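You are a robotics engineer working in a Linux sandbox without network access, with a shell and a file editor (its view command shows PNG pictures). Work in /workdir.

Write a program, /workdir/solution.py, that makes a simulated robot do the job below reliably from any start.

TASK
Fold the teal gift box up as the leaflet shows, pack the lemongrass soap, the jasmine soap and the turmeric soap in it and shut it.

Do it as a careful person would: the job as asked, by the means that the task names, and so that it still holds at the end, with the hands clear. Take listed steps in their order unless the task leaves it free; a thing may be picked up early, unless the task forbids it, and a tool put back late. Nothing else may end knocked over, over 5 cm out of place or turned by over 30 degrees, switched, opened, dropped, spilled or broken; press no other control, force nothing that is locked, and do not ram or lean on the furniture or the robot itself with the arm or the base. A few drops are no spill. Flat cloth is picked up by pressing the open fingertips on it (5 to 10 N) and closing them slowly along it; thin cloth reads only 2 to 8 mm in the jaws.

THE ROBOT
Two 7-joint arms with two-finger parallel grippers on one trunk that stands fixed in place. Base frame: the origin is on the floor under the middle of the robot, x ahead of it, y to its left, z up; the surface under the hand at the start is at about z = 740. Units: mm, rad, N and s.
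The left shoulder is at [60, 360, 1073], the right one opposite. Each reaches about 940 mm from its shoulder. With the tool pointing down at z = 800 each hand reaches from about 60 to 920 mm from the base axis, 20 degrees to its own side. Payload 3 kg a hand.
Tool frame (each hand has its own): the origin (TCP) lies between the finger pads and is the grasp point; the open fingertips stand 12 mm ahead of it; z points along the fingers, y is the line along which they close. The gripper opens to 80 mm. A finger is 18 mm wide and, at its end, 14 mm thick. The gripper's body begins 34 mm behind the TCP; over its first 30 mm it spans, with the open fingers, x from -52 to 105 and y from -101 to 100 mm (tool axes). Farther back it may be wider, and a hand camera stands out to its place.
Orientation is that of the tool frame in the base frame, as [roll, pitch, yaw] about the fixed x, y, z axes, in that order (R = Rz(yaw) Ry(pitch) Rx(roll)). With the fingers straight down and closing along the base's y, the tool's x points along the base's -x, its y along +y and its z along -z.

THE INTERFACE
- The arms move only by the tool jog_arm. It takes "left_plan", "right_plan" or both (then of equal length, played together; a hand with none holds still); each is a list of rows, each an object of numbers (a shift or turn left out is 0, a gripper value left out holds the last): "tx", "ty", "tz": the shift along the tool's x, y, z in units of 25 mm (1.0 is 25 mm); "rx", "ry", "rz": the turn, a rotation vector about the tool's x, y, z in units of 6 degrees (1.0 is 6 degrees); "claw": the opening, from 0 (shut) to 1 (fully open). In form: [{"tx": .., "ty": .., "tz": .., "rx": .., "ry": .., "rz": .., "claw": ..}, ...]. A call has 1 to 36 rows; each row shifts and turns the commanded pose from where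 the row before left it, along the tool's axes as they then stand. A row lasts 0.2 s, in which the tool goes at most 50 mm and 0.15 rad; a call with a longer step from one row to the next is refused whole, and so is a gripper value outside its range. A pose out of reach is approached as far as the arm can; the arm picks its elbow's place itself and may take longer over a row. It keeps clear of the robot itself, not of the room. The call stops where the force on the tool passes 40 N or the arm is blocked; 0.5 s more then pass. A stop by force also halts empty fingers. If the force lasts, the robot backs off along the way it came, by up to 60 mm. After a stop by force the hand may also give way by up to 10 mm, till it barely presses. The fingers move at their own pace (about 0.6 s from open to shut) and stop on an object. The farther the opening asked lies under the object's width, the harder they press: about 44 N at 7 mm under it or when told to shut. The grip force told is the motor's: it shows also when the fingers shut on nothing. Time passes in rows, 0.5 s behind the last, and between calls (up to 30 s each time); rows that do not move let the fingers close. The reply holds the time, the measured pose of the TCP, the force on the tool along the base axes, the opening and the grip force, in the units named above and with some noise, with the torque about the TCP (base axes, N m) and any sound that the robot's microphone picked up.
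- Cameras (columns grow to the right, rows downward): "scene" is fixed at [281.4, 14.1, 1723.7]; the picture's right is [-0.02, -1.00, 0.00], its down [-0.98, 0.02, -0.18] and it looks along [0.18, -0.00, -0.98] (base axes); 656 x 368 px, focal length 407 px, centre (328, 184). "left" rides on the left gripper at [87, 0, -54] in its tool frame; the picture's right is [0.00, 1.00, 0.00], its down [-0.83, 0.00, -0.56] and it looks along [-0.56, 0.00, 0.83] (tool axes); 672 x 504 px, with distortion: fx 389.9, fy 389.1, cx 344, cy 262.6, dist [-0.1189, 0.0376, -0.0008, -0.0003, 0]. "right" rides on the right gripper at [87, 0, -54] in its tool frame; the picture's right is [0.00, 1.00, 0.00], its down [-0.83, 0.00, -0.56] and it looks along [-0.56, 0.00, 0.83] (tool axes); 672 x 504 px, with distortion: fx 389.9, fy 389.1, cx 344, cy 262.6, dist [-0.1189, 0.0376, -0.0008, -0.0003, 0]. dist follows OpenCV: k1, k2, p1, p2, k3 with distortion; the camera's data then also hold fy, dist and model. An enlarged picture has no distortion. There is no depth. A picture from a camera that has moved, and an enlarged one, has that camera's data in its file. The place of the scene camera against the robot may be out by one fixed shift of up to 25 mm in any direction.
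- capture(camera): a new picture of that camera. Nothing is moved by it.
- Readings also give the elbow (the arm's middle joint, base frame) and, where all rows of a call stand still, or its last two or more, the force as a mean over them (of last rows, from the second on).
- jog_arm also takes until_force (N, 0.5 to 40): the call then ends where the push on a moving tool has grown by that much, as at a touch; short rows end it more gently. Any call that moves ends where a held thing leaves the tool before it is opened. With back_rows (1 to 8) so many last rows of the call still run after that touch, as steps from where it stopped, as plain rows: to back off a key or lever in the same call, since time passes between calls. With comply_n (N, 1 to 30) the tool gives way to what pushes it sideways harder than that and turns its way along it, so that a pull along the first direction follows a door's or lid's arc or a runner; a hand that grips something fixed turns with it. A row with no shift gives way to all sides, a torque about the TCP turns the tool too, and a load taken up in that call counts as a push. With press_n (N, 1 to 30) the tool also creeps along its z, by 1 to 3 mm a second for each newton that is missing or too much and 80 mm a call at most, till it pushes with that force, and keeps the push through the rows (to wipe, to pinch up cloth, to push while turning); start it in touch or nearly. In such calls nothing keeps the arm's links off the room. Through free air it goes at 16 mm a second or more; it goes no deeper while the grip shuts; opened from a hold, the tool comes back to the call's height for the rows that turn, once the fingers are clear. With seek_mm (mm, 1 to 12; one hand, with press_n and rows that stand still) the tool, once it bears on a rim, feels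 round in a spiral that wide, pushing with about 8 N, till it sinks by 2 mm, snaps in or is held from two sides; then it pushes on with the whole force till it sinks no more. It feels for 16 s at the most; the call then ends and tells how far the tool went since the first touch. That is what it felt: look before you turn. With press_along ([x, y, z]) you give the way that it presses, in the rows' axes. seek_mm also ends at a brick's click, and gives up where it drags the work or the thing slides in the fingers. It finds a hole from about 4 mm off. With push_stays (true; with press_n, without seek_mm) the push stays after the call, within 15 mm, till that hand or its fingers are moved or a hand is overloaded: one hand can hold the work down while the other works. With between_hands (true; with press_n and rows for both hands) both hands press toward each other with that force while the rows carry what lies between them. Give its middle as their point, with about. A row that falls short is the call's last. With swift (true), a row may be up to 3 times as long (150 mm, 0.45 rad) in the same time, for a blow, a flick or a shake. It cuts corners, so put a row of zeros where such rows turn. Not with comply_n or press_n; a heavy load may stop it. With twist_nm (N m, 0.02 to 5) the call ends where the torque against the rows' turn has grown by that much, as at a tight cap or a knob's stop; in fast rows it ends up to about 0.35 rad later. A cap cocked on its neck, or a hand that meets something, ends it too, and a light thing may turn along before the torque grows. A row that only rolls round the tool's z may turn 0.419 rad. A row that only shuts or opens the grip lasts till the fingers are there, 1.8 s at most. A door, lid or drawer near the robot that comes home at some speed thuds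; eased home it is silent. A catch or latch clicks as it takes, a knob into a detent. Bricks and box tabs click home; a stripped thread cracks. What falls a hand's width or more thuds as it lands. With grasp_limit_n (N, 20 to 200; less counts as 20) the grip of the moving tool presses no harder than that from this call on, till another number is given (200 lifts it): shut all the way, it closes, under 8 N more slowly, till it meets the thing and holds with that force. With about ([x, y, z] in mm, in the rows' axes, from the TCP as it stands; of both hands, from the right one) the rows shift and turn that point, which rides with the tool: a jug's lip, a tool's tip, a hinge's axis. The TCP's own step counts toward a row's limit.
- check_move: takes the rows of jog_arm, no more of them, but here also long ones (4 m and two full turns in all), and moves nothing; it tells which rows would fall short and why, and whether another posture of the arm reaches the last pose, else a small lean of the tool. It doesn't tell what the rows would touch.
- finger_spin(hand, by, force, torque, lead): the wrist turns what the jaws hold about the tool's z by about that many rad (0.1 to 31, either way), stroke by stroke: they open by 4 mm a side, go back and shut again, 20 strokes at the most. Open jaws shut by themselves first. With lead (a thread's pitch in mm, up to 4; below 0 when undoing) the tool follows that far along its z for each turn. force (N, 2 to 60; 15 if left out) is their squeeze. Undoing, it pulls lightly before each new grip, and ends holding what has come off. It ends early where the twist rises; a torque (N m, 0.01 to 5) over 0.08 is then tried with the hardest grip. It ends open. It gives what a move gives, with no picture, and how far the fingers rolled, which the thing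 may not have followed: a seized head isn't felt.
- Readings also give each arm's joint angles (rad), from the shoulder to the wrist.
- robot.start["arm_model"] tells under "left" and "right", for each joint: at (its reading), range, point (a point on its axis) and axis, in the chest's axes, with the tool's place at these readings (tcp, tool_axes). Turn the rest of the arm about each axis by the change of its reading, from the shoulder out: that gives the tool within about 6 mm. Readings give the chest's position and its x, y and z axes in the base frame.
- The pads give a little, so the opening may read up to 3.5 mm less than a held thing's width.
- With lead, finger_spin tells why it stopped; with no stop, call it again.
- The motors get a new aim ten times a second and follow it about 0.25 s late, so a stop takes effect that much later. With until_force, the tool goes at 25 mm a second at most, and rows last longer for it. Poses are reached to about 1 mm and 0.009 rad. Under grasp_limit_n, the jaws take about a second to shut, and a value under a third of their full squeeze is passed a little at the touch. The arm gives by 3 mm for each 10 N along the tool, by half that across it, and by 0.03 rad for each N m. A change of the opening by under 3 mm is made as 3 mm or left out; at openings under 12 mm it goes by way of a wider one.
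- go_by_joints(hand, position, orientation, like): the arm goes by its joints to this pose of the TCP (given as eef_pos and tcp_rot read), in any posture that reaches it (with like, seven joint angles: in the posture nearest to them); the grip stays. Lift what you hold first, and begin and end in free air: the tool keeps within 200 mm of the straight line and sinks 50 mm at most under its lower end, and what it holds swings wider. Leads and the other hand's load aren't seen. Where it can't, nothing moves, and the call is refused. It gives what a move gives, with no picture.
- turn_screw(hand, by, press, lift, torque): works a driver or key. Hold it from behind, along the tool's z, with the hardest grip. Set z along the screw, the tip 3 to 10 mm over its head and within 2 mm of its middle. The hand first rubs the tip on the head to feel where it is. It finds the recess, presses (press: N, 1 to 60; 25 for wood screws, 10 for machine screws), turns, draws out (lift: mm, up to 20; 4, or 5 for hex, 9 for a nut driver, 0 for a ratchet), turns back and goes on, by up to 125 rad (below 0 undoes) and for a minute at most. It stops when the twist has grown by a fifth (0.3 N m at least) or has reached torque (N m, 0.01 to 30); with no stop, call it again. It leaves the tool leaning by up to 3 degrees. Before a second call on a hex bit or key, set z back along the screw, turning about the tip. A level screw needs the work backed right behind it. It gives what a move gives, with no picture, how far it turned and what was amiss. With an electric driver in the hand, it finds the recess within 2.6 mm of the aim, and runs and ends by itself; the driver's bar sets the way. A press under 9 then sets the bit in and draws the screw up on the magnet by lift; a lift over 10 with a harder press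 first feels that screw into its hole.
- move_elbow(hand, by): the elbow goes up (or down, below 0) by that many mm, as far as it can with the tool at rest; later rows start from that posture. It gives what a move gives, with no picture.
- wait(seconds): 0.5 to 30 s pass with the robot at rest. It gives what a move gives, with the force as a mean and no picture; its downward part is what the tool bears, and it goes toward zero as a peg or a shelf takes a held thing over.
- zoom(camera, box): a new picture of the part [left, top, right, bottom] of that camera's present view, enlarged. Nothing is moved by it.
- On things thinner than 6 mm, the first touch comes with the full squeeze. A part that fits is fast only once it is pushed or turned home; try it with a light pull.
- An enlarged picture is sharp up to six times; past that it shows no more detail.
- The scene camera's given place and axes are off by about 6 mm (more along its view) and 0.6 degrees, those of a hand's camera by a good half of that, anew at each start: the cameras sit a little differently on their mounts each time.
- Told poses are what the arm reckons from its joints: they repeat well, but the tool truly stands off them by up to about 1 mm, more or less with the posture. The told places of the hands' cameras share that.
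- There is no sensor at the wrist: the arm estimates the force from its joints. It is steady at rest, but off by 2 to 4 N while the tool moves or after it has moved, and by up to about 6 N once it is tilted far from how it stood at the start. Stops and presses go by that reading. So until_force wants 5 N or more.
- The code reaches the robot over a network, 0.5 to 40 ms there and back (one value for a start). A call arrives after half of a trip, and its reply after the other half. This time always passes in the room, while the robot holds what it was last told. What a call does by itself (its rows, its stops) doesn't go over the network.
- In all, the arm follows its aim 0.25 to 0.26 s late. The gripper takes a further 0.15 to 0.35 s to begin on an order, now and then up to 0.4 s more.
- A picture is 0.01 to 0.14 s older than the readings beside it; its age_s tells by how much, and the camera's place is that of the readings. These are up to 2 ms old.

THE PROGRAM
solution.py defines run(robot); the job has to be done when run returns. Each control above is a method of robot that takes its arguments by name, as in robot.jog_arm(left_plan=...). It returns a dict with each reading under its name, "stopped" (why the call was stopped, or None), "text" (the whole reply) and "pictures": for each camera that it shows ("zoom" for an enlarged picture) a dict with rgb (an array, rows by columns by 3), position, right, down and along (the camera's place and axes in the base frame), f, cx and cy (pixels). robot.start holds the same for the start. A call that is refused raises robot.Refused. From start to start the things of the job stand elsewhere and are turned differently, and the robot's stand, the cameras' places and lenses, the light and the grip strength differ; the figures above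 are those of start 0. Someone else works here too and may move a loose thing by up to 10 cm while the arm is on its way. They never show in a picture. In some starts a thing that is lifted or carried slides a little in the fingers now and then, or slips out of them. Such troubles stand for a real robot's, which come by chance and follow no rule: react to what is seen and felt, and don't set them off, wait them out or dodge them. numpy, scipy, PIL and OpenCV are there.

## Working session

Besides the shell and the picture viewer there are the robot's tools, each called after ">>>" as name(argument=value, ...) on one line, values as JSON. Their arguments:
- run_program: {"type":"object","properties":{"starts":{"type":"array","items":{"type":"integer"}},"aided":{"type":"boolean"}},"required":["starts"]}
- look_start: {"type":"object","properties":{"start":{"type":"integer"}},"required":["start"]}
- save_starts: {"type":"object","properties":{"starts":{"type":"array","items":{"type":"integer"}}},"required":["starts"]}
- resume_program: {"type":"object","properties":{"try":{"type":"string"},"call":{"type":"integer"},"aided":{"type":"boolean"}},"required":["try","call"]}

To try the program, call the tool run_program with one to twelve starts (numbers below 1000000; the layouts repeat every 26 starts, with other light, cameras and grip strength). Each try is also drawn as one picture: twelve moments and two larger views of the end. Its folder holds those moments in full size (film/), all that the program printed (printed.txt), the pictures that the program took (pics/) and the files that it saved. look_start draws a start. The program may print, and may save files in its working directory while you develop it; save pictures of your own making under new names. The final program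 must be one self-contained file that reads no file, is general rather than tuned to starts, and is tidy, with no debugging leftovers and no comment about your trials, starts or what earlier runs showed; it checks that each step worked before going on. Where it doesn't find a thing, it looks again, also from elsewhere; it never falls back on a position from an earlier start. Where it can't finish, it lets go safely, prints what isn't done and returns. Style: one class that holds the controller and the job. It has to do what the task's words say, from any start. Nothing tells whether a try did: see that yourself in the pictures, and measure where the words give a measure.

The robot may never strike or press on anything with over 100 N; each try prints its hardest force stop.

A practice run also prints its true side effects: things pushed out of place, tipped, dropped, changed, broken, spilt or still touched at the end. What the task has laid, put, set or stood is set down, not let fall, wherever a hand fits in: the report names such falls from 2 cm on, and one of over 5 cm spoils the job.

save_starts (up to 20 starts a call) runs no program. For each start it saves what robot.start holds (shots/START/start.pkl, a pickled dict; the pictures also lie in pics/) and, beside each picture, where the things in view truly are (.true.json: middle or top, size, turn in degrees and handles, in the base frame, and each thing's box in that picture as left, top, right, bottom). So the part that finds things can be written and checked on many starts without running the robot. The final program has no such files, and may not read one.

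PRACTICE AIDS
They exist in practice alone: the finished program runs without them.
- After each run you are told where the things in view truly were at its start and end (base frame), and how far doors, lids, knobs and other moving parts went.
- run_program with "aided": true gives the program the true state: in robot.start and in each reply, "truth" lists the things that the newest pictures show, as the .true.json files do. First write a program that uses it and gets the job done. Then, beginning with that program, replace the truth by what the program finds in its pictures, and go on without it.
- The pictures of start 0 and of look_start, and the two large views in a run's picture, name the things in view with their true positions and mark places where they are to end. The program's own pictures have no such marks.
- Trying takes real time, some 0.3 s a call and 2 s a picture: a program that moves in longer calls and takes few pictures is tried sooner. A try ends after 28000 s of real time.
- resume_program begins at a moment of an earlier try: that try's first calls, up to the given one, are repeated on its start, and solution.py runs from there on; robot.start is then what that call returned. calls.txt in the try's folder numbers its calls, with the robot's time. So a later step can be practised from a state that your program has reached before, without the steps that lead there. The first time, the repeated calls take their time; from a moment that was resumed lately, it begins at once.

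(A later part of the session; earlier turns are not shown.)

>>> run_program(starts=[5,22,7,11], aided=true)

```text
start 5: the program ran to its end; ended at 1286 s after 588 calls; force stops 1, the hardest at 40 N; side effects: none; picture: runs/068_start5/film.png
truly, at the start (base frame, mm): teal gift box middle [438.0, -41.0, 741.0], turned 103.0 degrees; lemongrass soap middle [280.0, 259.0, 752.0], turned -59.0 degrees; teal gift box inside top [436.0, -41.0, 743.0], turned 103.0 degrees; jasmine soap middle [514.0, 263.0, 752.0], turned -29.0 degrees; turmeric soap middle [488.0, -206.0, 752.0], turned 71.0 degrees; teal gift box left front ear middle [545.0, -135.0, 741.0], turned to 0.0 degrees (shut 90.0, open 0.0); teal gift box left side middle [465.0, -154.0, 741.0], turned to 0.0 degrees (shut 90.0, open 0.0); teal gift box right front ear middle [492.0, 91.0, 741.0], turned to 0.0 degrees (shut 90.0, open 0.0); leaflet middle [777.0, 6.0, 873.0], turned -99.0 degrees; teal gift box left back ear middle [386.0, -172.0, 741.0], turned to 0.0 degrees (shut 90.0, open 0.0); teal gift box right side middle [412.0, 72.0, 741.0], turned to 0.0 degrees (shut 90.0, open 0.0); teal gift box inner wall middle [561.0, -12.0, 741.0], turned to 0.0 degrees (shut 90.0, open 0.0); teal gift box wall top middle [539.0, -17.0, 741.0], turned to -0.0 degrees (shut 90.0, open 0.0); teal gift box front wall middle [517.0, -22.0, 741.0], turned to -0.0 degrees (shut 90.0, open 0.0); teal gift box right back ear middle [333.0, 54.0, 741.0], turned to 0.0 degrees (shut 90.0, open 0.0); teal gift box left lid wing middle [307.0, -181.0, 741.0], turned to 0.0 degrees (shut 90.0, open 0.0)
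truly, at the end (base frame, mm): teal gift box middle [356.0, 4.0, 741.0], turned -96.0 degrees; lemongrass soap middle [366.0, 56.0, 755.0], turned -97.0 degrees; teal gift box inside top [357.0, 4.0, 743.0], turned -96.0 degrees; jasmine soap middle [360.0, 3.0, 755.0], turned -96.0 degrees; turmeric soap middle [354.0, -50.0, 755.0], turned 84.0 degrees; teal gift box lid flap middle [307.0, 9.0, 790.0], turned to 89.9 degrees (shut 90.0, open 0.0); teal gift box wall top middle [297.0, 10.0, 781.0], turned to 88.0 degrees (shut 90.0, open 0.0); teal gift box front wall middle [294.0, 11.0, 761.0], turned to 89.1 degrees (shut 90.0, open 0.0); teal gift box inner wall middle [301.0, 10.0, 762.0], turned to 90.9 degrees (shut 90.0, open 0.0); teal gift box left lid wing middle [369.0, 94.0, 780.0], turned to 95.2 degrees (shut 90.0, open 0.0); teal gift box lid middle [365.0, 3.0, 793.0], turned to 82.0 degrees (shut 90.0, open 0.0); teal gift box left side middle [366.0, 100.0, 761.0], turned to 89.6 degrees (shut 90.0, open 0.0); teal gift box right front ear middle [290.0, -62.0, 761.0], turned to 89.5 degrees (shut 90.0, open 0.0); teal gift box left back ear middle [422.0, 72.0, 761.0], turned to 89.1 degrees (shut 90.0, open 0.0); teal gift box right lid wing middle [349.0, -88.0, 780.0], turned to 90.4 degrees (shut 90.0, open 0.0); teal gift box back wall middle [418.0, -3.0, 761.0], turned to 85.3 degrees (shut 90.0, open 0.0)
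truly, parts that move: teal gift box left front ear turns from 90 (shut) to 0 (open) degrees: 0 at the start, -43.9 to 145.9 on the way, 89.5 at the end; teal gift box left side turns from 90 (shut) to 0 (open) degrees: 0 at the start, 0 to 150.2 on the way, 89.6 at the end; teal gift box right front ear turns from 90 (shut) to 0 (open) degrees: 0 at the start, -38.7 to 145.3 on the way, 89.5 at the end; teal gift box left back ear turns from 90 (shut) to 0 (open) degrees: 0 at the start, -43.8 to 145.5 on the way, 89.1 at the end; teal gift box right side turns from 90 (shut) to 0 (open) degrees: 0 at the start, 0 to 148.9 on the way, 89.2 at the end; teal gift box inner wall turns from 90 (shut) to 0 (open) degrees: 0 at the start, -0.2 to 109.8 on the way, 90.9 at the end; teal gift box wall top turns from 90 (shut) to 0 (open) degrees: -0 at the start, -0 to 98.2 on the way, 88 at the end; teal gift box front wall turns from 90 (shut) to 0 (open) degrees: -0 at the start, -0 to 90.6 on the way, 89.1 at the end
While arranging things: stopped in row 21 (left hand): the force on the tool passed its limit at 40 N (the readings are from after the stop); the commanded pose is now the measured one
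Trying again: a pose is out of reach
While arranging things: a pose is out of reach
While arranging things: a pose is out of reach
While arranging things: a pose is out of reach
While arranging things: a pose is out of reach
While arranging things: a pose is out of reach
While arranging things: a pose is out of reach
Giving up: the box cannot be brought to where it is worked on. Not done: shut the lid
588 calls LFE90 LS90 RFE90 LBE89 RS89 IW91 WT88 FW89 RBE89 LW95 BW85 LID82 RW90 FL90

start 22: the program ran to its end; ended at 1327 s after 614 calls; force stops 0; side effects: none; picture: runs/068_start22/film.png
truly, at the start (base frame, mm): teal gift box middle [331.0, -62.0, 741.0], turned -89.0 degrees; lemongrass soap middle [368.0, 156.0, 752.0], turned 172.0 degrees; teal gift box inside top [333.0, -62.0, 743.0], turned -89.0 degrees; jasmine soap middle [498.0, 189.0, 752.0], turned -88.0 degrees; turmeric soap middle [258.0, -241.0, 752.0], turned 23.0 degrees; teal gift box right lid wing middle [493.0, -166.0, 741.0], turned to 0.0 degrees (shut 90.0, open 0.0); teal gift box right back ear middle [414.0, -177.0, 741.0], turned to 0.0 degrees (shut 90.0, open 0.0); teal gift box left lid wing middle [489.0, 47.0, 741.0], turned to 0.0 degrees (shut 90.0, open 0.0); teal gift box left back ear middle [410.0, 55.0, 741.0], turned to 0.0 degrees (shut 90.0, open 0.0); teal gift box lid middle [488.0, -60.0, 741.0], turned to -0.0 degrees (shut 90.0, open 0.0); teal gift box right side middle [333.0, -178.0, 741.0], turned to 0.0 degrees (shut 90.0, open 0.0); teal gift box back wall middle [412.0, -61.0, 741.0], turned to -0.0 degrees (shut 90.0, open 0.0); teal gift box lid flap middle [560.0, -58.0, 741.0], turned to 0.0 degrees (shut 90.0,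 open 0.0); teal gift box left side middle [329.0, 54.0, 741.0], turned to 0.0 degrees (shut 90.0, open 0.0); teal gift box right front ear middle [251.0, -179.0, 741.0], turned to 0.0 degrees (shut 90.0, open 0.0); leaflet middle [786.0, 66.0, 873.0], turned -90.0 degrees
truly, at the end (base frame, mm): teal gift box middle [378.0, -1.0, 741.0], turned -95.0 degrees; teal gift box inside top [379.0, -2.0, 743.0], turned -95.0 degrees; teal gift box left side middle [387.0, 95.0, 761.0], turned to 89.4 degrees (shut 90.0, open 0.0); teal gift box left lid wing middle [391.0, 89.0, 764.0], turned to 92.3 degrees (shut 90.0, open 0.0); teal gift box wall top middle [319.0, 4.0, 780.0], turned to 90.9 degrees (shut 90.0, open 0.0); teal gift box front wall middle [316.0, 4.0, 761.0], turned to 89.2 degrees (shut 90.0, open 0.0); teal gift box inner wall middle [323.0, 4.0, 761.0], turned to 88.0 degrees (shut 90.0, open 0.0); teal gift box lid flap middle [328.0, 3.0, 761.0], turned to 84.3 degrees (shut 90.0, open 0.0); teal gift box lid middle [385.0, -2.0, 779.0], turned to 95.0 degrees (shut 90.0, open 0.0); teal gift box right front ear middle [313.0, -68.0, 761.0], turned to 89.5 degrees (shut 90.0, open 0.0); teal gift box back wall middle [440.0, -7.0, 761.0], turned to 86.9 degrees (shut 90.0, open 0.0); teal gift box right back ear middle [429.0, -81.0, 761.0], turned to 89.3 degrees (shut 90.0, open 0.0); teal gift box right lid wing middle [374.0, -94.0, 764.0], turned to 90.0 degrees (shut 90.0, open 0.0); teal gift box right side middle [369.0, -97.0, 761.0], turned to 90.1 degrees (shut 90.0, open 0.0)
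truly, parts that move: teal gift box right lid wing turns from 90 (shut) to 0 (open) degrees: 0 at the start, 0 to 160.3 on the way, 90 at the end; teal gift box right back ear turns from 90 (shut) to 0 (open) degrees: 0 at the start, -48.8 to 145.6 on the way, 89.3 at the end; teal gift box left lid wing turns from 90 (shut) to 0 (open) degrees: 0 at the start, 0 to 158.2 on the way, 92.3 at the end; teal gift box left back ear turns from 90 (shut) to 0 (open) degrees: 0 at the start, -37.4 to 145.7 on the way, 89.2 at the end; teal gift box lid turns from 90 (shut) to 0 (open) degrees: -0 at the start, -0.4 to 95 on the way, 95 at the end; teal gift box right side turns from 90 (shut) to 0 (open) degrees: 0 at the start, 0 to 151.5 on the way, 90.1 at the end; teal gift box back wall turns from 90 (shut) to 0 (open) degrees: -0 at the start, -0.2 to 90.7 on the way, 86.9 at the end; teal gift box lid flap turns from 90 (shut) to 0 (open) degrees: 0 at the start, 0 to 103.4 on the way, 84.3 at the end
Trying again: a pose is out of reach
While arranging things: a pose is out of reach
While arranging things: a pose is out of reach
While arranging things: a pose is out of reach
While arranging things: a pose is out of reach
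While arranging things: a pose is out of reach
While arranging things: a pose is out of reach
While arranging things: a pose is out of reach
While arranging things: a pose is out of reach
While arranging things: a pose is out of reach
Giving up: the box cannot be brought to where it is worked on. Not done: shut the lid
614 calls RW90 RBE89 LW92 LBE89 LID95 RS90 BW87 FL84 LS89 RFE90 FW89 WT91 LFE90 IW88

start 7: the program ran to its end; ended at 1341 s after 610 calls; force stops 0; side effects: none; picture: runs/068_start7/film.png
truly, at the start (base frame, mm): teal gift box middle [489.0, -127.0, 741.0], turned 34.0 degrees; lemongrass soap middle [544.0, 174.0, 752.0], turned -31.0 degrees; teal gift box inside top [488.0, -126.0, 743.0], turned 34.0 degrees; turmeric soap middle [449.0, -439.0, 752.0], turned -73.0 degrees; teal gift box right lid wing middle [486.0, 65.0, 741.0], turned to 0.0 degrees (shut 90.0, open 0.0); teal gift box right back ear middle [539.0, 5.0, 741.0], turned to 0.0 degrees (shut 90.0, open 0.0); teal gift box lid middle [400.0, 2.0, 741.0], turned to -0.0 degrees (shut 90.0, open 0.0); teal gift box lid flap middle [360.0, 61.0, 741.0], turned to 0.0 degrees (shut 90.0, open 0.0); teal gift box back wall middle [443.0, -60.0, 741.0], turned to -0.0 degrees (shut 90.0, open 0.0); teal gift box right side middle [585.0, -62.0, 741.0], turned to 0.0 degrees (shut 90.0, open 0.0); teal gift box left front ear middle [440.0, -261.0, 741.0], turned to 0.0 degrees (shut 90.0, open 0.0); teal gift box wall top middle [548.0, -213.0, 741.0], turned to -0.0 degrees (shut 90.0, open 0.0); teal gift box front wall middle [535.0, -194.0, 741.0], turned to -0.0 degrees (shut 90.0, open 0.0); teal gift box inner wall middle [561.0, -232.0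, 741.0], turned to 0.0 degrees (shut 90.0, open 0.0); teal gift box left side middle [393.0, -193.0, 741.0], turned to 0.0 degrees (shut 90.0, open 0.0); teal gift box left lid wing middle [311.0, -56.0, 741.0], turned to 0.0 degrees (shut 90.0, open 0.0)
truly, at the end (base frame, mm): teal gift box middle [405.0, 2.0, 741.0], turned -94.0 degrees; teal gift box inside top [406.0, 2.0, 743.0], turned -94.0 degrees; teal gift box left lid wing middle [416.0, 92.0, 764.0], turned to 92.5 degrees (shut 90.0, open 0.0); teal gift box right lid wing middle [403.0, -90.0, 764.0], turned to 90.0 degrees (shut 90.0, open 0.0); teal gift box left side middle [412.0, 98.0, 761.0], turned to 89.3 degrees (shut 90.0, open 0.0); teal gift box right side middle [398.0, -95.0, 761.0], turned to 89.3 degrees (shut 90.0, open 0.0); teal gift box lid middle [412.0, 1.0, 779.0], turned to 94.8 degrees (shut 90.0, open 0.0); teal gift box back wall middle [467.0, -3.0, 761.0], turned to 86.9 degrees (shut 90.0, open 0.0); teal gift box wall top middle [346.0, 6.0, 781.0], turned to 85.8 degrees (shut 90.0, open 0.0); teal gift box lid flap middle [355.0, 5.0, 762.0], turned to 84.5 degrees (shut 90.0, open 0.0); teal gift box inner wall middle [350.0, 6.0, 762.0], turned to 93.1 degrees (shut 90.0, open 0.0); teal gift box front wall middle [343.0, 6.0, 761.0], turned to 89.2 degrees (shut 90.0, open 0.0); leaflet middle [804.0, -151.0, 873.0], turned -105.0 degrees
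truly, parts that move: teal gift box right lid wing turns from 90 (shut) to 0 (open) degrees: 0 at the start, 0 to 159.5 on the way, 90 at the end; teal gift box right back ear turns from 90 (shut) to 0 (open) degrees: 0 at the start, -38.7 to 145.6 on the way, 89.4 at the end; teal gift box lid turns from 90 (shut) to 0 (open) degrees: -0 at the start, -1.5 to 94.8 on the way, 94.8 at the end; teal gift box lid flap turns from 90 (shut) to 0 (open) degrees: 0 at the start, 0 to 106.2 on the way, 84.5 at the end; teal gift box back wall turns from 90 (shut) to 0 (open) degrees: -0 at the start, -0.1 to 90.6 on the way, 86.9 at the end; teal gift box right side turns from 90 (shut) to 0 (open) degrees: 0 at the start, 0 to 148.9 on the way, 89.3 at the end; teal gift box left front ear turns from 90 (shut) to 0 (open) degrees: 0 at the start, -38.4 to 145.7 on the way, 89.5 at the end; teal gift box wall top turns from 90 (shut) to 0 (open) degrees: -0 at the start, -0 to 98.2 on the way, 85.8 at the end
Trying again: the box has moved
The box is folded, packed and shut.
610 calls RW90 RBE89 LID95 FL84 BW87 RS89 LFE90 WT86 FW89 IW93 LS89 LW92 RFE90 LBE89

start 11: the program ran to its end; ended at 1140 s after 522 calls; force stops 0; side effects: none; picture: runs/068_start11/film.png
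truly, at the start (base frame, mm): teal gift box middle [360.0, -174.0, 741.0], turned -103.0 degrees; lemongrass soap middle [522.0, 87.0, 752.0], turned -58.0 degrees; teal gift box inside top [361.0, -174.0, 743.0], turned -103.0 degrees; jasmine soap middle [415.0, 214.0, 752.0], turned 18.0 degrees; turmeric soap middle [339.0, -400.0, 752.0], turned -8.0 degrees; teal gift box right lid wing middle [493.0, -312.0, 741.0], turned to 0.0 degrees (shut 90.0, open 0.0); teal gift box right back ear middle [413.0, -304.0, 741.0], turned to 0.0 degrees (shut 90.0, open 0.0); teal gift box left back ear middle [464.0, -78.0, 741.0], turned to 0.0 degrees (shut 90.0, open 0.0); teal gift box left lid wing middle [539.0, -105.0, 741.0], turned to 0.0 degrees (shut 90.0, open 0.0); teal gift box right side middle [334.0, -287.0, 741.0], turned to 0.0 degrees (shut 90.0, open 0.0); teal gift box left side middle [385.0, -60.0, 741.0], turned to 0.0 degrees (shut 90.0, open 0.0); teal gift box lid middle [513.0, -208.0, 741.0], turned to -0.0 degrees (shut 90.0, open 0.0); teal gift box lid flap middle [583.0, -224.0, 741.0], turned to 0.0 degrees (shut 90.0, open 0.0); teal gift box back wall middle [439.0, -191.0, 741.0], turned to -0.0 degrees (shut 90.0, open 0.0); teal gift box left front ear middle [305.0, -43.0, 741.0], turned to 0.0 degrees (shut 90.0, open 0.0); teal gift box right front ear middle [254.0, -269.0, 741.0], turned to -0.0 degrees (shut 90.0, open 0.0)
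truly, at the end (base frame, mm): teal gift box middle [416.0, 3.0, 741.0], turned -94.0 degrees; teal gift box inside top [418.0, 2.0, 743.0], turned -94.0 degrees; teal gift box left lid wing middle [427.0, 93.0, 765.0], turned to 94.0 degrees (shut 90.0, open 0.0); teal gift box right lid wing middle [416.0, -90.0, 765.0], turned to 90.1 degrees (shut 90.0, open 0.0); teal gift box left side middle [422.0, 99.0, 761.0], turned to 89.3 degrees (shut 90.0, open 0.0); teal gift box right side middle [410.0, -94.0, 761.0], turned to 89.3 degrees (shut 90.0, open 0.0); teal gift box lid middle [423.0, 2.0, 779.0], turned to 94.7 degrees (shut 90.0, open 0.0); teal gift box wall top middle [358.0, 6.0, 781.0], turned to 85.8 degrees (shut 90.0, open 0.0); teal gift box back wall middle [479.0, -1.0, 761.0], turned to 86.9 degrees (shut 90.0, open 0.0); teal gift box lid flap middle [366.0, 6.0, 762.0], turned to 84.6 degrees (shut 90.0, open 0.0); teal gift box inner wall middle [362.0, 6.0, 762.0], turned to 93.1 degrees (shut 90.0, open 0.0); teal gift box front wall middle [355.0, 6.0, 761.0], turned to 89.2 degrees (shut 90.0, open 0.0); leaflet middle [837.0, -173.0, 873.0], turned -95.0 degrees
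truly, parts that move: teal gift box right lid wing turns from 90 (shut) to 0 (open) degrees: 0 at the start, 0 to 158.6 on the way, 90.1 at the end; teal gift box right back ear turns from 90 (shut) to 0 (open) degrees: 0 at the start, -39.5 to 145.8 on the way, 89.5 at the end; teal gift box left back ear turns from 90 (shut) to 0 (open) degrees: 0 at the start, -33.5 to 145.5 on the way, 89.5 at the end; teal gift box left lid wing turns from 90 (shut) to 0 (open) degrees: 0 at the start, 0 to 160.1 on the way, 94 at the end; teal gift box right side turns from 90 (shut) to 0 (open) degrees: 0 at the start, 0 to 149.1 on the way, 89.3 at the end; teal gift box left side turns from 90 (shut) to 0 (open) degrees: 0 at the start, 0 to 147.7 on the way, 89.3 at the end; teal gift box lid turns from 90 (shut) to 0 (open) degrees: -0 at the start, -0.8 to 94.7 on the way, 94.7 at the end; teal gift box lid flap turns from 90 (shut) to 0 (open) degrees: 0 at the start, 0 to 105.3 on the way, 84.6 at the end
The box is folded, packed and shut.
521 calls RW90 RBE90 LBE90 LW94 RS89 LS89 LID95 FL85 BW87 LFE90 RFE90 FW89 WT86 IW93
```

```bash
cd /workdir; for s in 5 22; do echo "#### $s"; awk '/=== 15/{p=1} p' runs/068_start$s/log.txt | grep -v "together" | cut -c1-210 | head -32; done; for s in 7 11; do awk '/=== 15/{p=1} p' runs/068_start$s/log.txt | grep "close_lid" | grep -o "L\[[^R]*y[0-9]*" | sed 's/F.*s/ s/' | tr '\n' ';'; echo; done
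```

```text
#### 5
=== 15 shut the lid (call 523)
524 1184s rise:218<set_elbow:261 L[27.6 126.7 270.2]a90 F[-1 0 1] w80/0 s47y550 err[-0.2 0.2 0.0] 
525 1188s set_elbow:273<close_lid:1159 L[28.0 126.2 269.9]a90 F[-1 -1 1] w80/0 s-0y382 R[33.0 -123.6 180.1]a-90 F[1 -0 1] w80/0 s42y520 err[-0.2 0.2 0.0] 
526 1190s approach:223<close_lid:1160 R[229.2 -23.0 189.8]a-91 F[-0 -0 -1] w80/0 s48y395 err[-0.3 0.3 0.1] 
527 1191s approach:228<close_lid:1160 R[229.0 -22.2 183.4]a-91 F[-0 0 -0] w80/0 s48y395 err[-0.3 0.3 0.1] 
528 1195s approach:223<close_lid:1161 L[-89.7 -0.1 109.7]a179 F[-0 -0 0] w70/0 s1y286 err[-0.3 0.2 0.1] 
529 1196s approach:228<close_lid:1161 L[-89.8 0.3 90.0]a179 F[-1 -0 0] w70/0 s4y278 err[-0.3 0.2 0.1] 
   fit [530, 531] True [(12, 12), (100, 106)] [356.9 0.3 -1.2] err[-1.0 -0.1 0.0] sp[0.5 -0.0] FW92/89 WT75/88 BW47/46
532 1202s close_lid:1163<shut:1181 L[-70.5 0.5 12.0]a179 F[-0 -0 1] w70/0 s-33y119 err[-0.9 -0.1 0.1] 
533 1208s close_lid:1164<shut:1181 R[96.8 -22.4 108.8]a-91 F[2 -1 1] w80/0 s50y422 err[0.3 -0.3 0.3] RBE90 BW91 LID9
534 1212s close_lid:1165<shut:1181 R[36.4 -22.0 60.0]a-91 F[-0 -1 2] w80/0 s55y424 err[0.3 -0.1 0.3] LID53
535 1214s close_lid:1166<shut:1181 L[-99.8 22.5 69.9]a179 F[0 -0 2] w0/29 s-31y189 err[0.6 -0.1 0.2] LBE90
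536 1215s close_lid:1167<shut:1181 R[29.9 -21.5 48.2]a-91 F[0 1 1] w80/0 s55y423 err[1.7 -0.3 0.5] LID64
537 1217s close_lid:1168<shut:1181 L[-71.1 22.4 79.5]a179 F[-1 -0 2] w0/29 s-31y183 err[1.7 -0.3 0.5] 
549 1232s close_lid:1172<shut:1181 L[-102.6 71.8 92.3]a151 F[-1 -1 1] w0/28 s-14y266 err[1.2 -3.6 5.1] 
550 1234s let_go:313<shut:1181 L[-102.6 71.7 92.3]a151 F[-1 -1 1] w16/0 s-14y266 err[1.2 -3.6 5.1] 
551 1235s let_go:313<shut:1181 L[-101.6 71.0 93.6]a151 F[-0 0 1] w32/0 s-14y267 err[1.2 -3.6 5.1] 
552 1236s let_go:313<shut:1181 L[-101.6 71.0 93.6]a151 F[0 0 1] w48/0 s-14y267 err[1.2 -3.6 5.1] 
553 1240s let_go:313<shut:1181 R[25.4 -22.0 179.3]a-91 F[0 0 1] w80/0 s50y448 err[1.7 -3.6 5.1] 
   LET GO
554 1246s shut:1182<run:1227 L[-101.6 71.0 93.6]a151 F[0 -0 1] w48/0 s-14y267 R[25.4 -21.9 179.3]a-91 F[0 0 1] w80/0 s50y448 err[1.7 -3.6 5.1] 
555 1247s stand_back:292<overview:561 L[-101.6 71.0 93.6]a151 F[0 -0 1] w48/0 s-14y267 R[25.3 -21.8 183.8]a-91 F[-2 0 -1] w80/0 s50y448 err[1.7 -3.6 5.1] 
556 1249s let_go:313<settle:903 R[25.9 -22.3 202.9]a-91 F[-0 0 -1] w80/0 s50y451 err[1.8 -3.6 5.1] 
557 1250s let_go:313<settle:903 L[-100.2 70.1 94.2]a152 F[-1 0 1] w64/0 s-14y267 err[1.8 -3.6 5.1] 
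558 1251s let_go:313<settle:903 L[-100.2 70.2 94.2]a152 F[0 0 0] w80/0 s-15y265 err[1.8 -3.6 5.1] 
559 1252s let_go:313<settle:903 L[-99.7 69.6 94.4]a152 F[-1 0 1] w80/0 s-15y264 err[1.8 -3.6 5.1] 
   LET GO
560 1253s stand_back:292<overview:561 L[-98.7 69.9 94.7]a152 F[-0 0 1] w80/0 s-16y259 R[26.2 -22.3 206.9]a-91 F[-1 1 -1] w80/0 s50y451 err[1.8 -3.6 5.1] 
561 1255s let_go:313<settle:903 R[25.5 -21.9 227.0]a-91 F[-2 -0 -0] w80/0 s50y453 err[1.8 -3.6 5.1] 
562 1256s let_go:313<settle:903 L[-99.4 69.1 96.0]a152 F[0 -0 2] w80/0 s-18y256 err[1.8 -3.6 5.1] 
563 1257s let_go:313<settle:903 L[-99.5 68.2 99.3]a152 F[-0 -0 1] w80/0 s-28y237 err[1.8 -3.6 5.1] 
564 1258s let_go:313<settle:903 L[-99.4 68.2 99.4]a152 F[-0 -0 1] w80/0 s-28y237 err[1.8 -3.6 5.1] 
#### 22
=== 15 shut the lid (call 483)
484 1090s rise:218<set_elbow:261 L[25.8 125.6 270.2]a90 F[-1 1 -1] w80/0 s47y541 err[0.7 -0.1 0.1] 
485 1094s set_elbow:273<close_lid:1159 L[26.5 125.7 269.9]a90 F[-1 0 -1] w80/0 s-0y371 R[32.4 -124.6 179.5]a-90 F[-1 2 0] w80/0 s42y513 err[0.7 -0.1 0.1] 
486 1097s approach:223<close_lid:1160 R[234.1 -22.1 189.6]a-91 F[-3 1 2] w80/0 s49y383 err[0.8 0.0 0.1] 
487 1098s approach:228<close_lid:1160 R[234.5 -21.8 175.6]a-91 F[-2 2 1] w80/0 s50y385 err[0.8 0.0 0.1] 
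488 1101s approach:223<close_lid:1161 L[-90.2 0.0 110.6]a179 F[-1 0 0] w70/0 s2y285 err[0.7 -0.1 0.1] 
489 1102s approach:228<close_lid:1161 L[-90.4 0.3 89.9]a179 F[0 0 2] w70/0 s4y275 err[0.7 -0.1 0.1] 
   fit [490, 491] True [(44, 46), (137, 140)] [381.1 0.4 -1.7] err[0.8 -0.4 -0.1] sp[1.4 0.2] LS93/89 WT77/91 IW92/88 LW98/94 BW43/42
492 1108s close_lid:1163<shut:1181 L[-70.8 0.6 12.2]a178 F[-0 -0 2] w70/0 s-33y111 err[0.7 -0.4 -0.1] 
493 1115s close_lid:1164<shut:1181 R[96.8 -21.8 108.6]a-92 F[0 4 1] w80/0 s52y418 err[1.5 -0.4 0.3] RBE90 LID8 BW91
494 1119s close_lid:1165<shut:1181 R[36.5 -21.9 59.5]a-92 F[0 4 1] w80/0 s56y422 err[1.7 0.1 0.5] LID53
495 1120s close_lid:1166<shut:1181 L[-100.3 22.5 70.6]a179 F[-0 -1 0] w0/24 s-31y177 err[1.8 0.1 0.8] LBE90
496 1122s close_lid:1167<shut:1181 R[30.7 -21.9 48.8]a-92 F[-1 3 1] w80/0 s56y421 err[3.7 0.5 1.0] LID63
497 1123s close_lid:1168<shut:1181 L[-71.3 22.5 79.2]a178 F[-2 -1 2] w0/24 s-30y172 err[3.7 0.5 1.0] 
509 1140s close_lid:1172<shut:1181 L[-104.9 96.1 104.1]a138 F[-1 1 0] w0/24 s-39y224 err[2.4 1.8 2.2] BW85
510 1142s let_go:313<shut:1181 L[-104.7 95.8 104.2]a138 F[-1 0 0] w16/0 s-38y225 err[2.4 1.8 2.2] 
511 1143s let_go:313<shut:1181 L[-104.2 95.1 105.2]a138 F[-1 2 -1] w32/0 s-38y226 err[2.4 1.8 2.2] 
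512 1144s let_go:313<shut:1181 L[-103.4 94.3 105.9]a138 F[-2 1 -0] w48/0 s-42y222 err[2.4 1.8 2.2] 
513 1149s let_go:313<shut:1181 R[24.4 -22.4 179.0]a-92 F[-1 4 1] w80/0 s51y444 err[3.3 1.7 2.1] 
   LET GO
514 1154s shut:1182<run:1227 L[-103.6 94.5 105.8]a138 F[-2 0 0] w48/0 s-42y222 R[24.3 -22.1 178.9]a-92 F[-1 4 1] w80/0 s51y444 err[3.3 1.7 2.1] 
515 1155s stand_back:292<overview:561 L[-103.0 93.4 105.8]a138 F[-2 -0 0] w48/0 s-42y221 R[24.2 -22.3 183.4]a-92 F[-0 3 1] w80/0 s51y444 err[3.3 1.7 2.1] 
516 1157s let_go:313<settle:903 R[24.8 -21.9 203.2]a-92 F[0 2 0] w80/0 s51y448 err[3.3 1.7 2.1] 
517 1158s let_go:313<settle:903 L[-102.3 92.5 106.7]a138 F[-0 -0 -0] w64/0 s-42y221 err[3.3 1.7 2.1] 
518 1160s let_go:313<settle:903 L[-102.3 91.9 107.4]a138 F[-1 0 -1] w80/0 s-42y221 err[3.3 1.7 2.1] 
519 1161s let_go:313<settle:903 L[-102.1 91.2 108.3]a138 F[-1 0 -0] w80/0 s-43y221 err[3.4 1.8 2.1] 
   LET GO
520 1161s stand_back:292<overview:561 L[-100.8 91.8 109.5]a138 F[-2 0 0] w80/0 s-44y220 R[24.8 -21.9 207.7]a-92 F[-1 2 -0] w80/0 s51y448 err[3.4 1.8 2.1] 
521 1163s let_go:313<settle:903 R[23.9 -21.7 227.2]a-92 F[-1 2 -0] w80/0 s51y449 err[3.4 1.8 2.1] 
522 1164s let_go:313<settle:903 L[-100.4 90.9 109.4]a138 F[-1 1 -0] w80/0 s-44y218 err[3.4 1.8 2.1] 
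523 1165s let_go:313<settle:903 L[-99.7 90.9 110.8]a138 F[-1 1 0] w80/0 s-44y219 err[3.4 1.8 2.1] 
524 1166s let_go:313<settle:903 L[-99.2 90.4 111.6]a138 F[-2 1 0] w80/0 s-45y218 err[3.3 1.7 2.1] 
L[28.2 126.0 270.3]a90  s-0y358;L[-90.0 -0.2 110.0]a179  s2y281;L[-90.4 -0.1 89.9]a179  s3y270;L[27.9 125.9 270.5]a90  s-0y359;L[-90.2 -0.4 110.2]a179  s2y281;L[-90.4 0.0 89.9]a179  s3y271;L[-70.9 0.2 12.3]a180  s-37y103;L[-99.6 21.8 70.2]a179  s-30y166;L[-71.1 22.4 79.6]a179  s-29y166;L[-68.3 22.1 73.0]a179  s-30y157;L[-66.3 22.0 67.0]a179  s-31y150;L[-62.1 22.5 63.7]a179  s-31y146;L[-56.5 22.8 61.1]a179  s-31y142;L[-51.9 21.9 60.1]a179  s-31y140;L[-50.3 22.0 60.5]a179  s-31y140;L[-52.5 22.1 53.2]a179  s-32y133;L[-54.6 22.1 48.0]a179  s-33y129;L[-55.4 22.2 47.5]a179  s-33y129;L[-57.4 21.6 46.8]a179  s-33y128;L[-57.8 21.9 47.4]a179  s-33y129;L[-110.1 150.4 130.7]a109  s-36y233;L[-109.9 150.2 130.7]a109  s-36y233;
L[28.8 125.8 269.9]a90  s-0y354;L[-90.4 0.0 109.8]a180  s2y278;L[-90.7 0.1 89.6]a179  s3y268;L[-70.4 -0.3 12.4]a180  s-36y101;L[-99.9 22.4 70.5]a180  s-30y163;L[-71.3 22.2 79.7]a180  s-29y163;L[-68.9 22.1 72.4]a180  s-30y154;L[-66.1 22.2 67.7]a180  s-30y148;L[-61.0 22.2 63.5]a180  s-31y143;L[-57.4 22.2 61.0]a180  s-31y139;L[-51.2 21.9 60.2]a180  s-31y138;L[-51.2 21.9 60.2]a180  s-31y138;L[-52.2 22.4 52.9]a180  s-32y131;L[-54.7 21.9 48.2]a180  s-33y127;L[-55.3 22.0 47.6]a180  s-33y126;L[-57.4 22.5 46.5]a180  s-33y126;L[-57.4 22.4 46.7]a180  s-33y126;L[-110.0 149.8 129.9]a110  s40y532;L[-110.0 149.6 129.9]a110  s40y532;
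```

```bash
cd /workdir; for s in 5 7 11 22; do echo "#### $s"; grep -n "STOP\|False\|CLUTT\|REFUSED\|table" runs/068_start$s/log.txt | grep -v "held thing\|as much as was asked" | cut -c1-230 | head -12; done; grep -B6 -m1 "force on the tool passed" runs/068_start5/log.txt | cut -c1-220; cat tools/dev.py | head -40
```

```text
#### 5
4:   table edge 200.0 room 676.0 660.0 660.0
21:   table edge 196.0 room 676.0 656.0 656.0
86:96 188s slide_box:859<arrange:883 L[59.6 -82.3 5.2]a114 F[-0 1 3] w12/0 s41y454 R[33.7 85.6 5.1]a-66 F[0 0 -0] w12/0 s44y444 err[19.8 29.0 -43.7]  !! ['stopped in row 21 (left hand): the force on the tool passed its limit at 40
95:   table edge 196.0 room 672.0 656.0 656.0
96:   fit [103, 104, 106, 107] False [(50, 760), (68, 588)] [463.8 16.8 -166.3] err[26.9 24.7 -43.2] sp[0.1 0.1] 
120:   fit [128, 129] False [(75, 519), (46, 302)] [402.5 49.4 -63.1] err[5.6 -18.8 13.3] sp[-0.0 -0.1] 
141:   fit [150, 151] False [(182, 453), (164, 330)] [373.1 16.3 -16.4] err[-1.6 -14.1 9.0] sp[0.3 0.0] 
#### 7
5:   table edge 248.0 room 724.0 692.0 668.0
22:   table edge 244.0 room 720.0 692.0 664.0
89:   fit [99, 100] False [(66, 555), (61, 299)] [431.9 -38.5 65.0] err[7.2 20.1 -12.0] sp[0.2 0.6] 
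110:   fit [121, 122] False [(144, 482), (139, 333)] [408.0 -14.9 17.0] err[-3.8 16.0 -8.5] sp[0.1 1.1] 
547:   fit [548, 549] False [(7, 38), (115, 133)] [405.0 0.1 -1.1] err[-0.4 -0.6 -0.1] sp[0.4 1.2] LBE82/85 RBE81/86 WT71/86 RW87/90 BW46/47
#### 11
5:   table edge 248.0 room 732.0 728.0 724.0
23:   table edge 244.0 room 732.0 732.0 728.0
446:REFUSED go_by_joints set_elbow:273<stand_by:286 it found no way there; nothing moved
#### 22
5:   table edge 196.0 room 696.0 696.0 696.0
22:   table edge 192.0 room 696.0 696.0 696.0
251:   fit [257, 258] False [(226, 265), (100, 302)] [424.3 -1.5 1.5] err[0.8 -1.1 0.2] sp[1.2 0.1] LBE94/86 LFE90/84 RFE90/86
295:   soap turmeric [294, 295, 297, 298] False 
544:   fit [534, 535, 537, 538] False [(86, 357), (186, 318)] [381.1 0.4 -1.7] err[3.1 1.9 1.9] sp[1.4 0.2] LS93/89 LBE84/89 RBE85/89 WT77/91 IW92/88 LW98/93 FL49/90 BW43/85
89 172s stand_by:288<slide_box:851 R[0.6 128.8 179.4]a-90 F[0 0 -0] w80/0 s43y483 err[-1.0 -0.0 -0.1] 
90 174s slide_box:854<arrange:883 L[-13.6 -58.5 169.2]a57 F[-0 0 1] w80/0 s53y498 R[110.4 58.6 170.1]a-123 F[1 -1 -2] w80/0 s36y483 err[-1.0 -0.1 -0.1] 
   fit [91, 92] True [(474, 477), (172, 175)] [463.8 16.8 -166.3] err[-0.5 -0.6 -0.1] sp[0.1 0.1] 
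93 175s slide_box:856<arrange:883 L[-13.8 -58.3 49.8]a57 F[-1 0 2] w12/0 s53y479 R[110.6 58.3 49.8]a-123 F[-1 -0 -1] w12/0 s29y405 err[-0.5 -0.6 -0.1] 
94 180s land:235<slide_box:858 L[-14.3 -57.6 4.5]a57 F[-4 4 12] w11/0 s52y467 err[-0.5 -0.6 -0.1] 
95 184s land:235<slide_box:858 R[110.0 58.2 4.5]a-123 F[0 -2 10] w12/0 s29y387 err[-0.3 -0.6 -0.1] 
96 188s slide_box:859<arrange:883 L[59.6 -82.3 5.2]a114 F[-0 1 3] w12/0 s41y454 R[33.7 85.6 5.1]a-66 F[0 0 -0] w12/0 s44y444 err[19.8 29.0 -43.7]  !! ['stopped in row 21 (left hand): the force on the tool passed its limi
import numpy as np, os, sys, time, pickle
from scipy.spatial.transform import Rotation as Rot
import fk as FK
D=np.diag([-1.,1,-1])
def RY(a): return Rot.from_euler('y',a,degrees=True).as_matrix()
def RZ(a): return Rot.from_euler('z',a,degrees=True).as_matrix()
def RX(a): return Rot.from_euler('x',a,degrees=True).as_matrix()
def sd(a): return np.sin(np.radians(a))
def cd(a): return np.cos(np.radians(a))
TIP=12.4
SHORT={'right side':'RS','left side':'LS','right front ear':'RFE','left front ear':'LFE','right back ear':'RBE','left back ear':'LBE','front wall':'FW','wall top':'WT','inner wall':'IW','back wall':'BW','lid':'LID','right lid wing':'RW','left lid wing':'LW','lid flap':'FL'}
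class Dev:
    """poses are of the fingertip middle, in the box frame (u back, v left, z over table)"""
    strict=True; carrying=False
    def __init__(s,robot):
        s.robot=robot; s.r=robot.start; s.cmd={}; s.ang={}; s.box=None; s.soap={}
        s.sync('left'); s.sync('right'); s.note(s.r); s.fix()
    def note(s,r):
        s.seen=set()
        for t in r.get('truth',[]):
            n=t['name']
            if n=='teal gift box': s.box=t
            elif 'now' in t: s.ang[SHORT[n[14:]]]=t['now']; s.seen.add(SHORT[n[14:]])
            elif 'soap' in n: s.soap[n.split()[0]]=t
    def fix(s,o=None,yaw=None):
        s.o=np.array([*(o if o is not None else s.box['centre'][:2]),740.]); s.yaw=s.box['yaw']+90 if yaw is None else yaw; s.B=RZ(s.yaw)
    def meas(s,h):
        R=Rot.from_euler('xyz',s.r[h+'_tcp_rot']).as_matrix(); return np.array(s.r[h+'_eef_pos'],float),R
    def sync(s,h): s.cmd[h]=s.meas(h)
    def tip(s,h,cmd=False):
        p,R=s.cmd[h] if cmd else s.meas(h); return s.B.T@(p+TIP*R[:,2]-s.o)
    def ori(s,h): return s.B.T@s.cmd[h][1]
    def W(s,p,R):
        R=s.B@R; return s.o+s.B@np.array(p,float)-TIP*R[:,2],R
    def plan(s,h,wps,step,ang=0.14):
        out=[]; p0,R0=s.cmd[h]
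        for w in wps:
            if isinstance(w,dict):
                out.append((p0,R0,w.get('claw'))); continue
            p1,R1=s.W(w[0],w[1]); claw=w[2] if len(w)>2 else None
```

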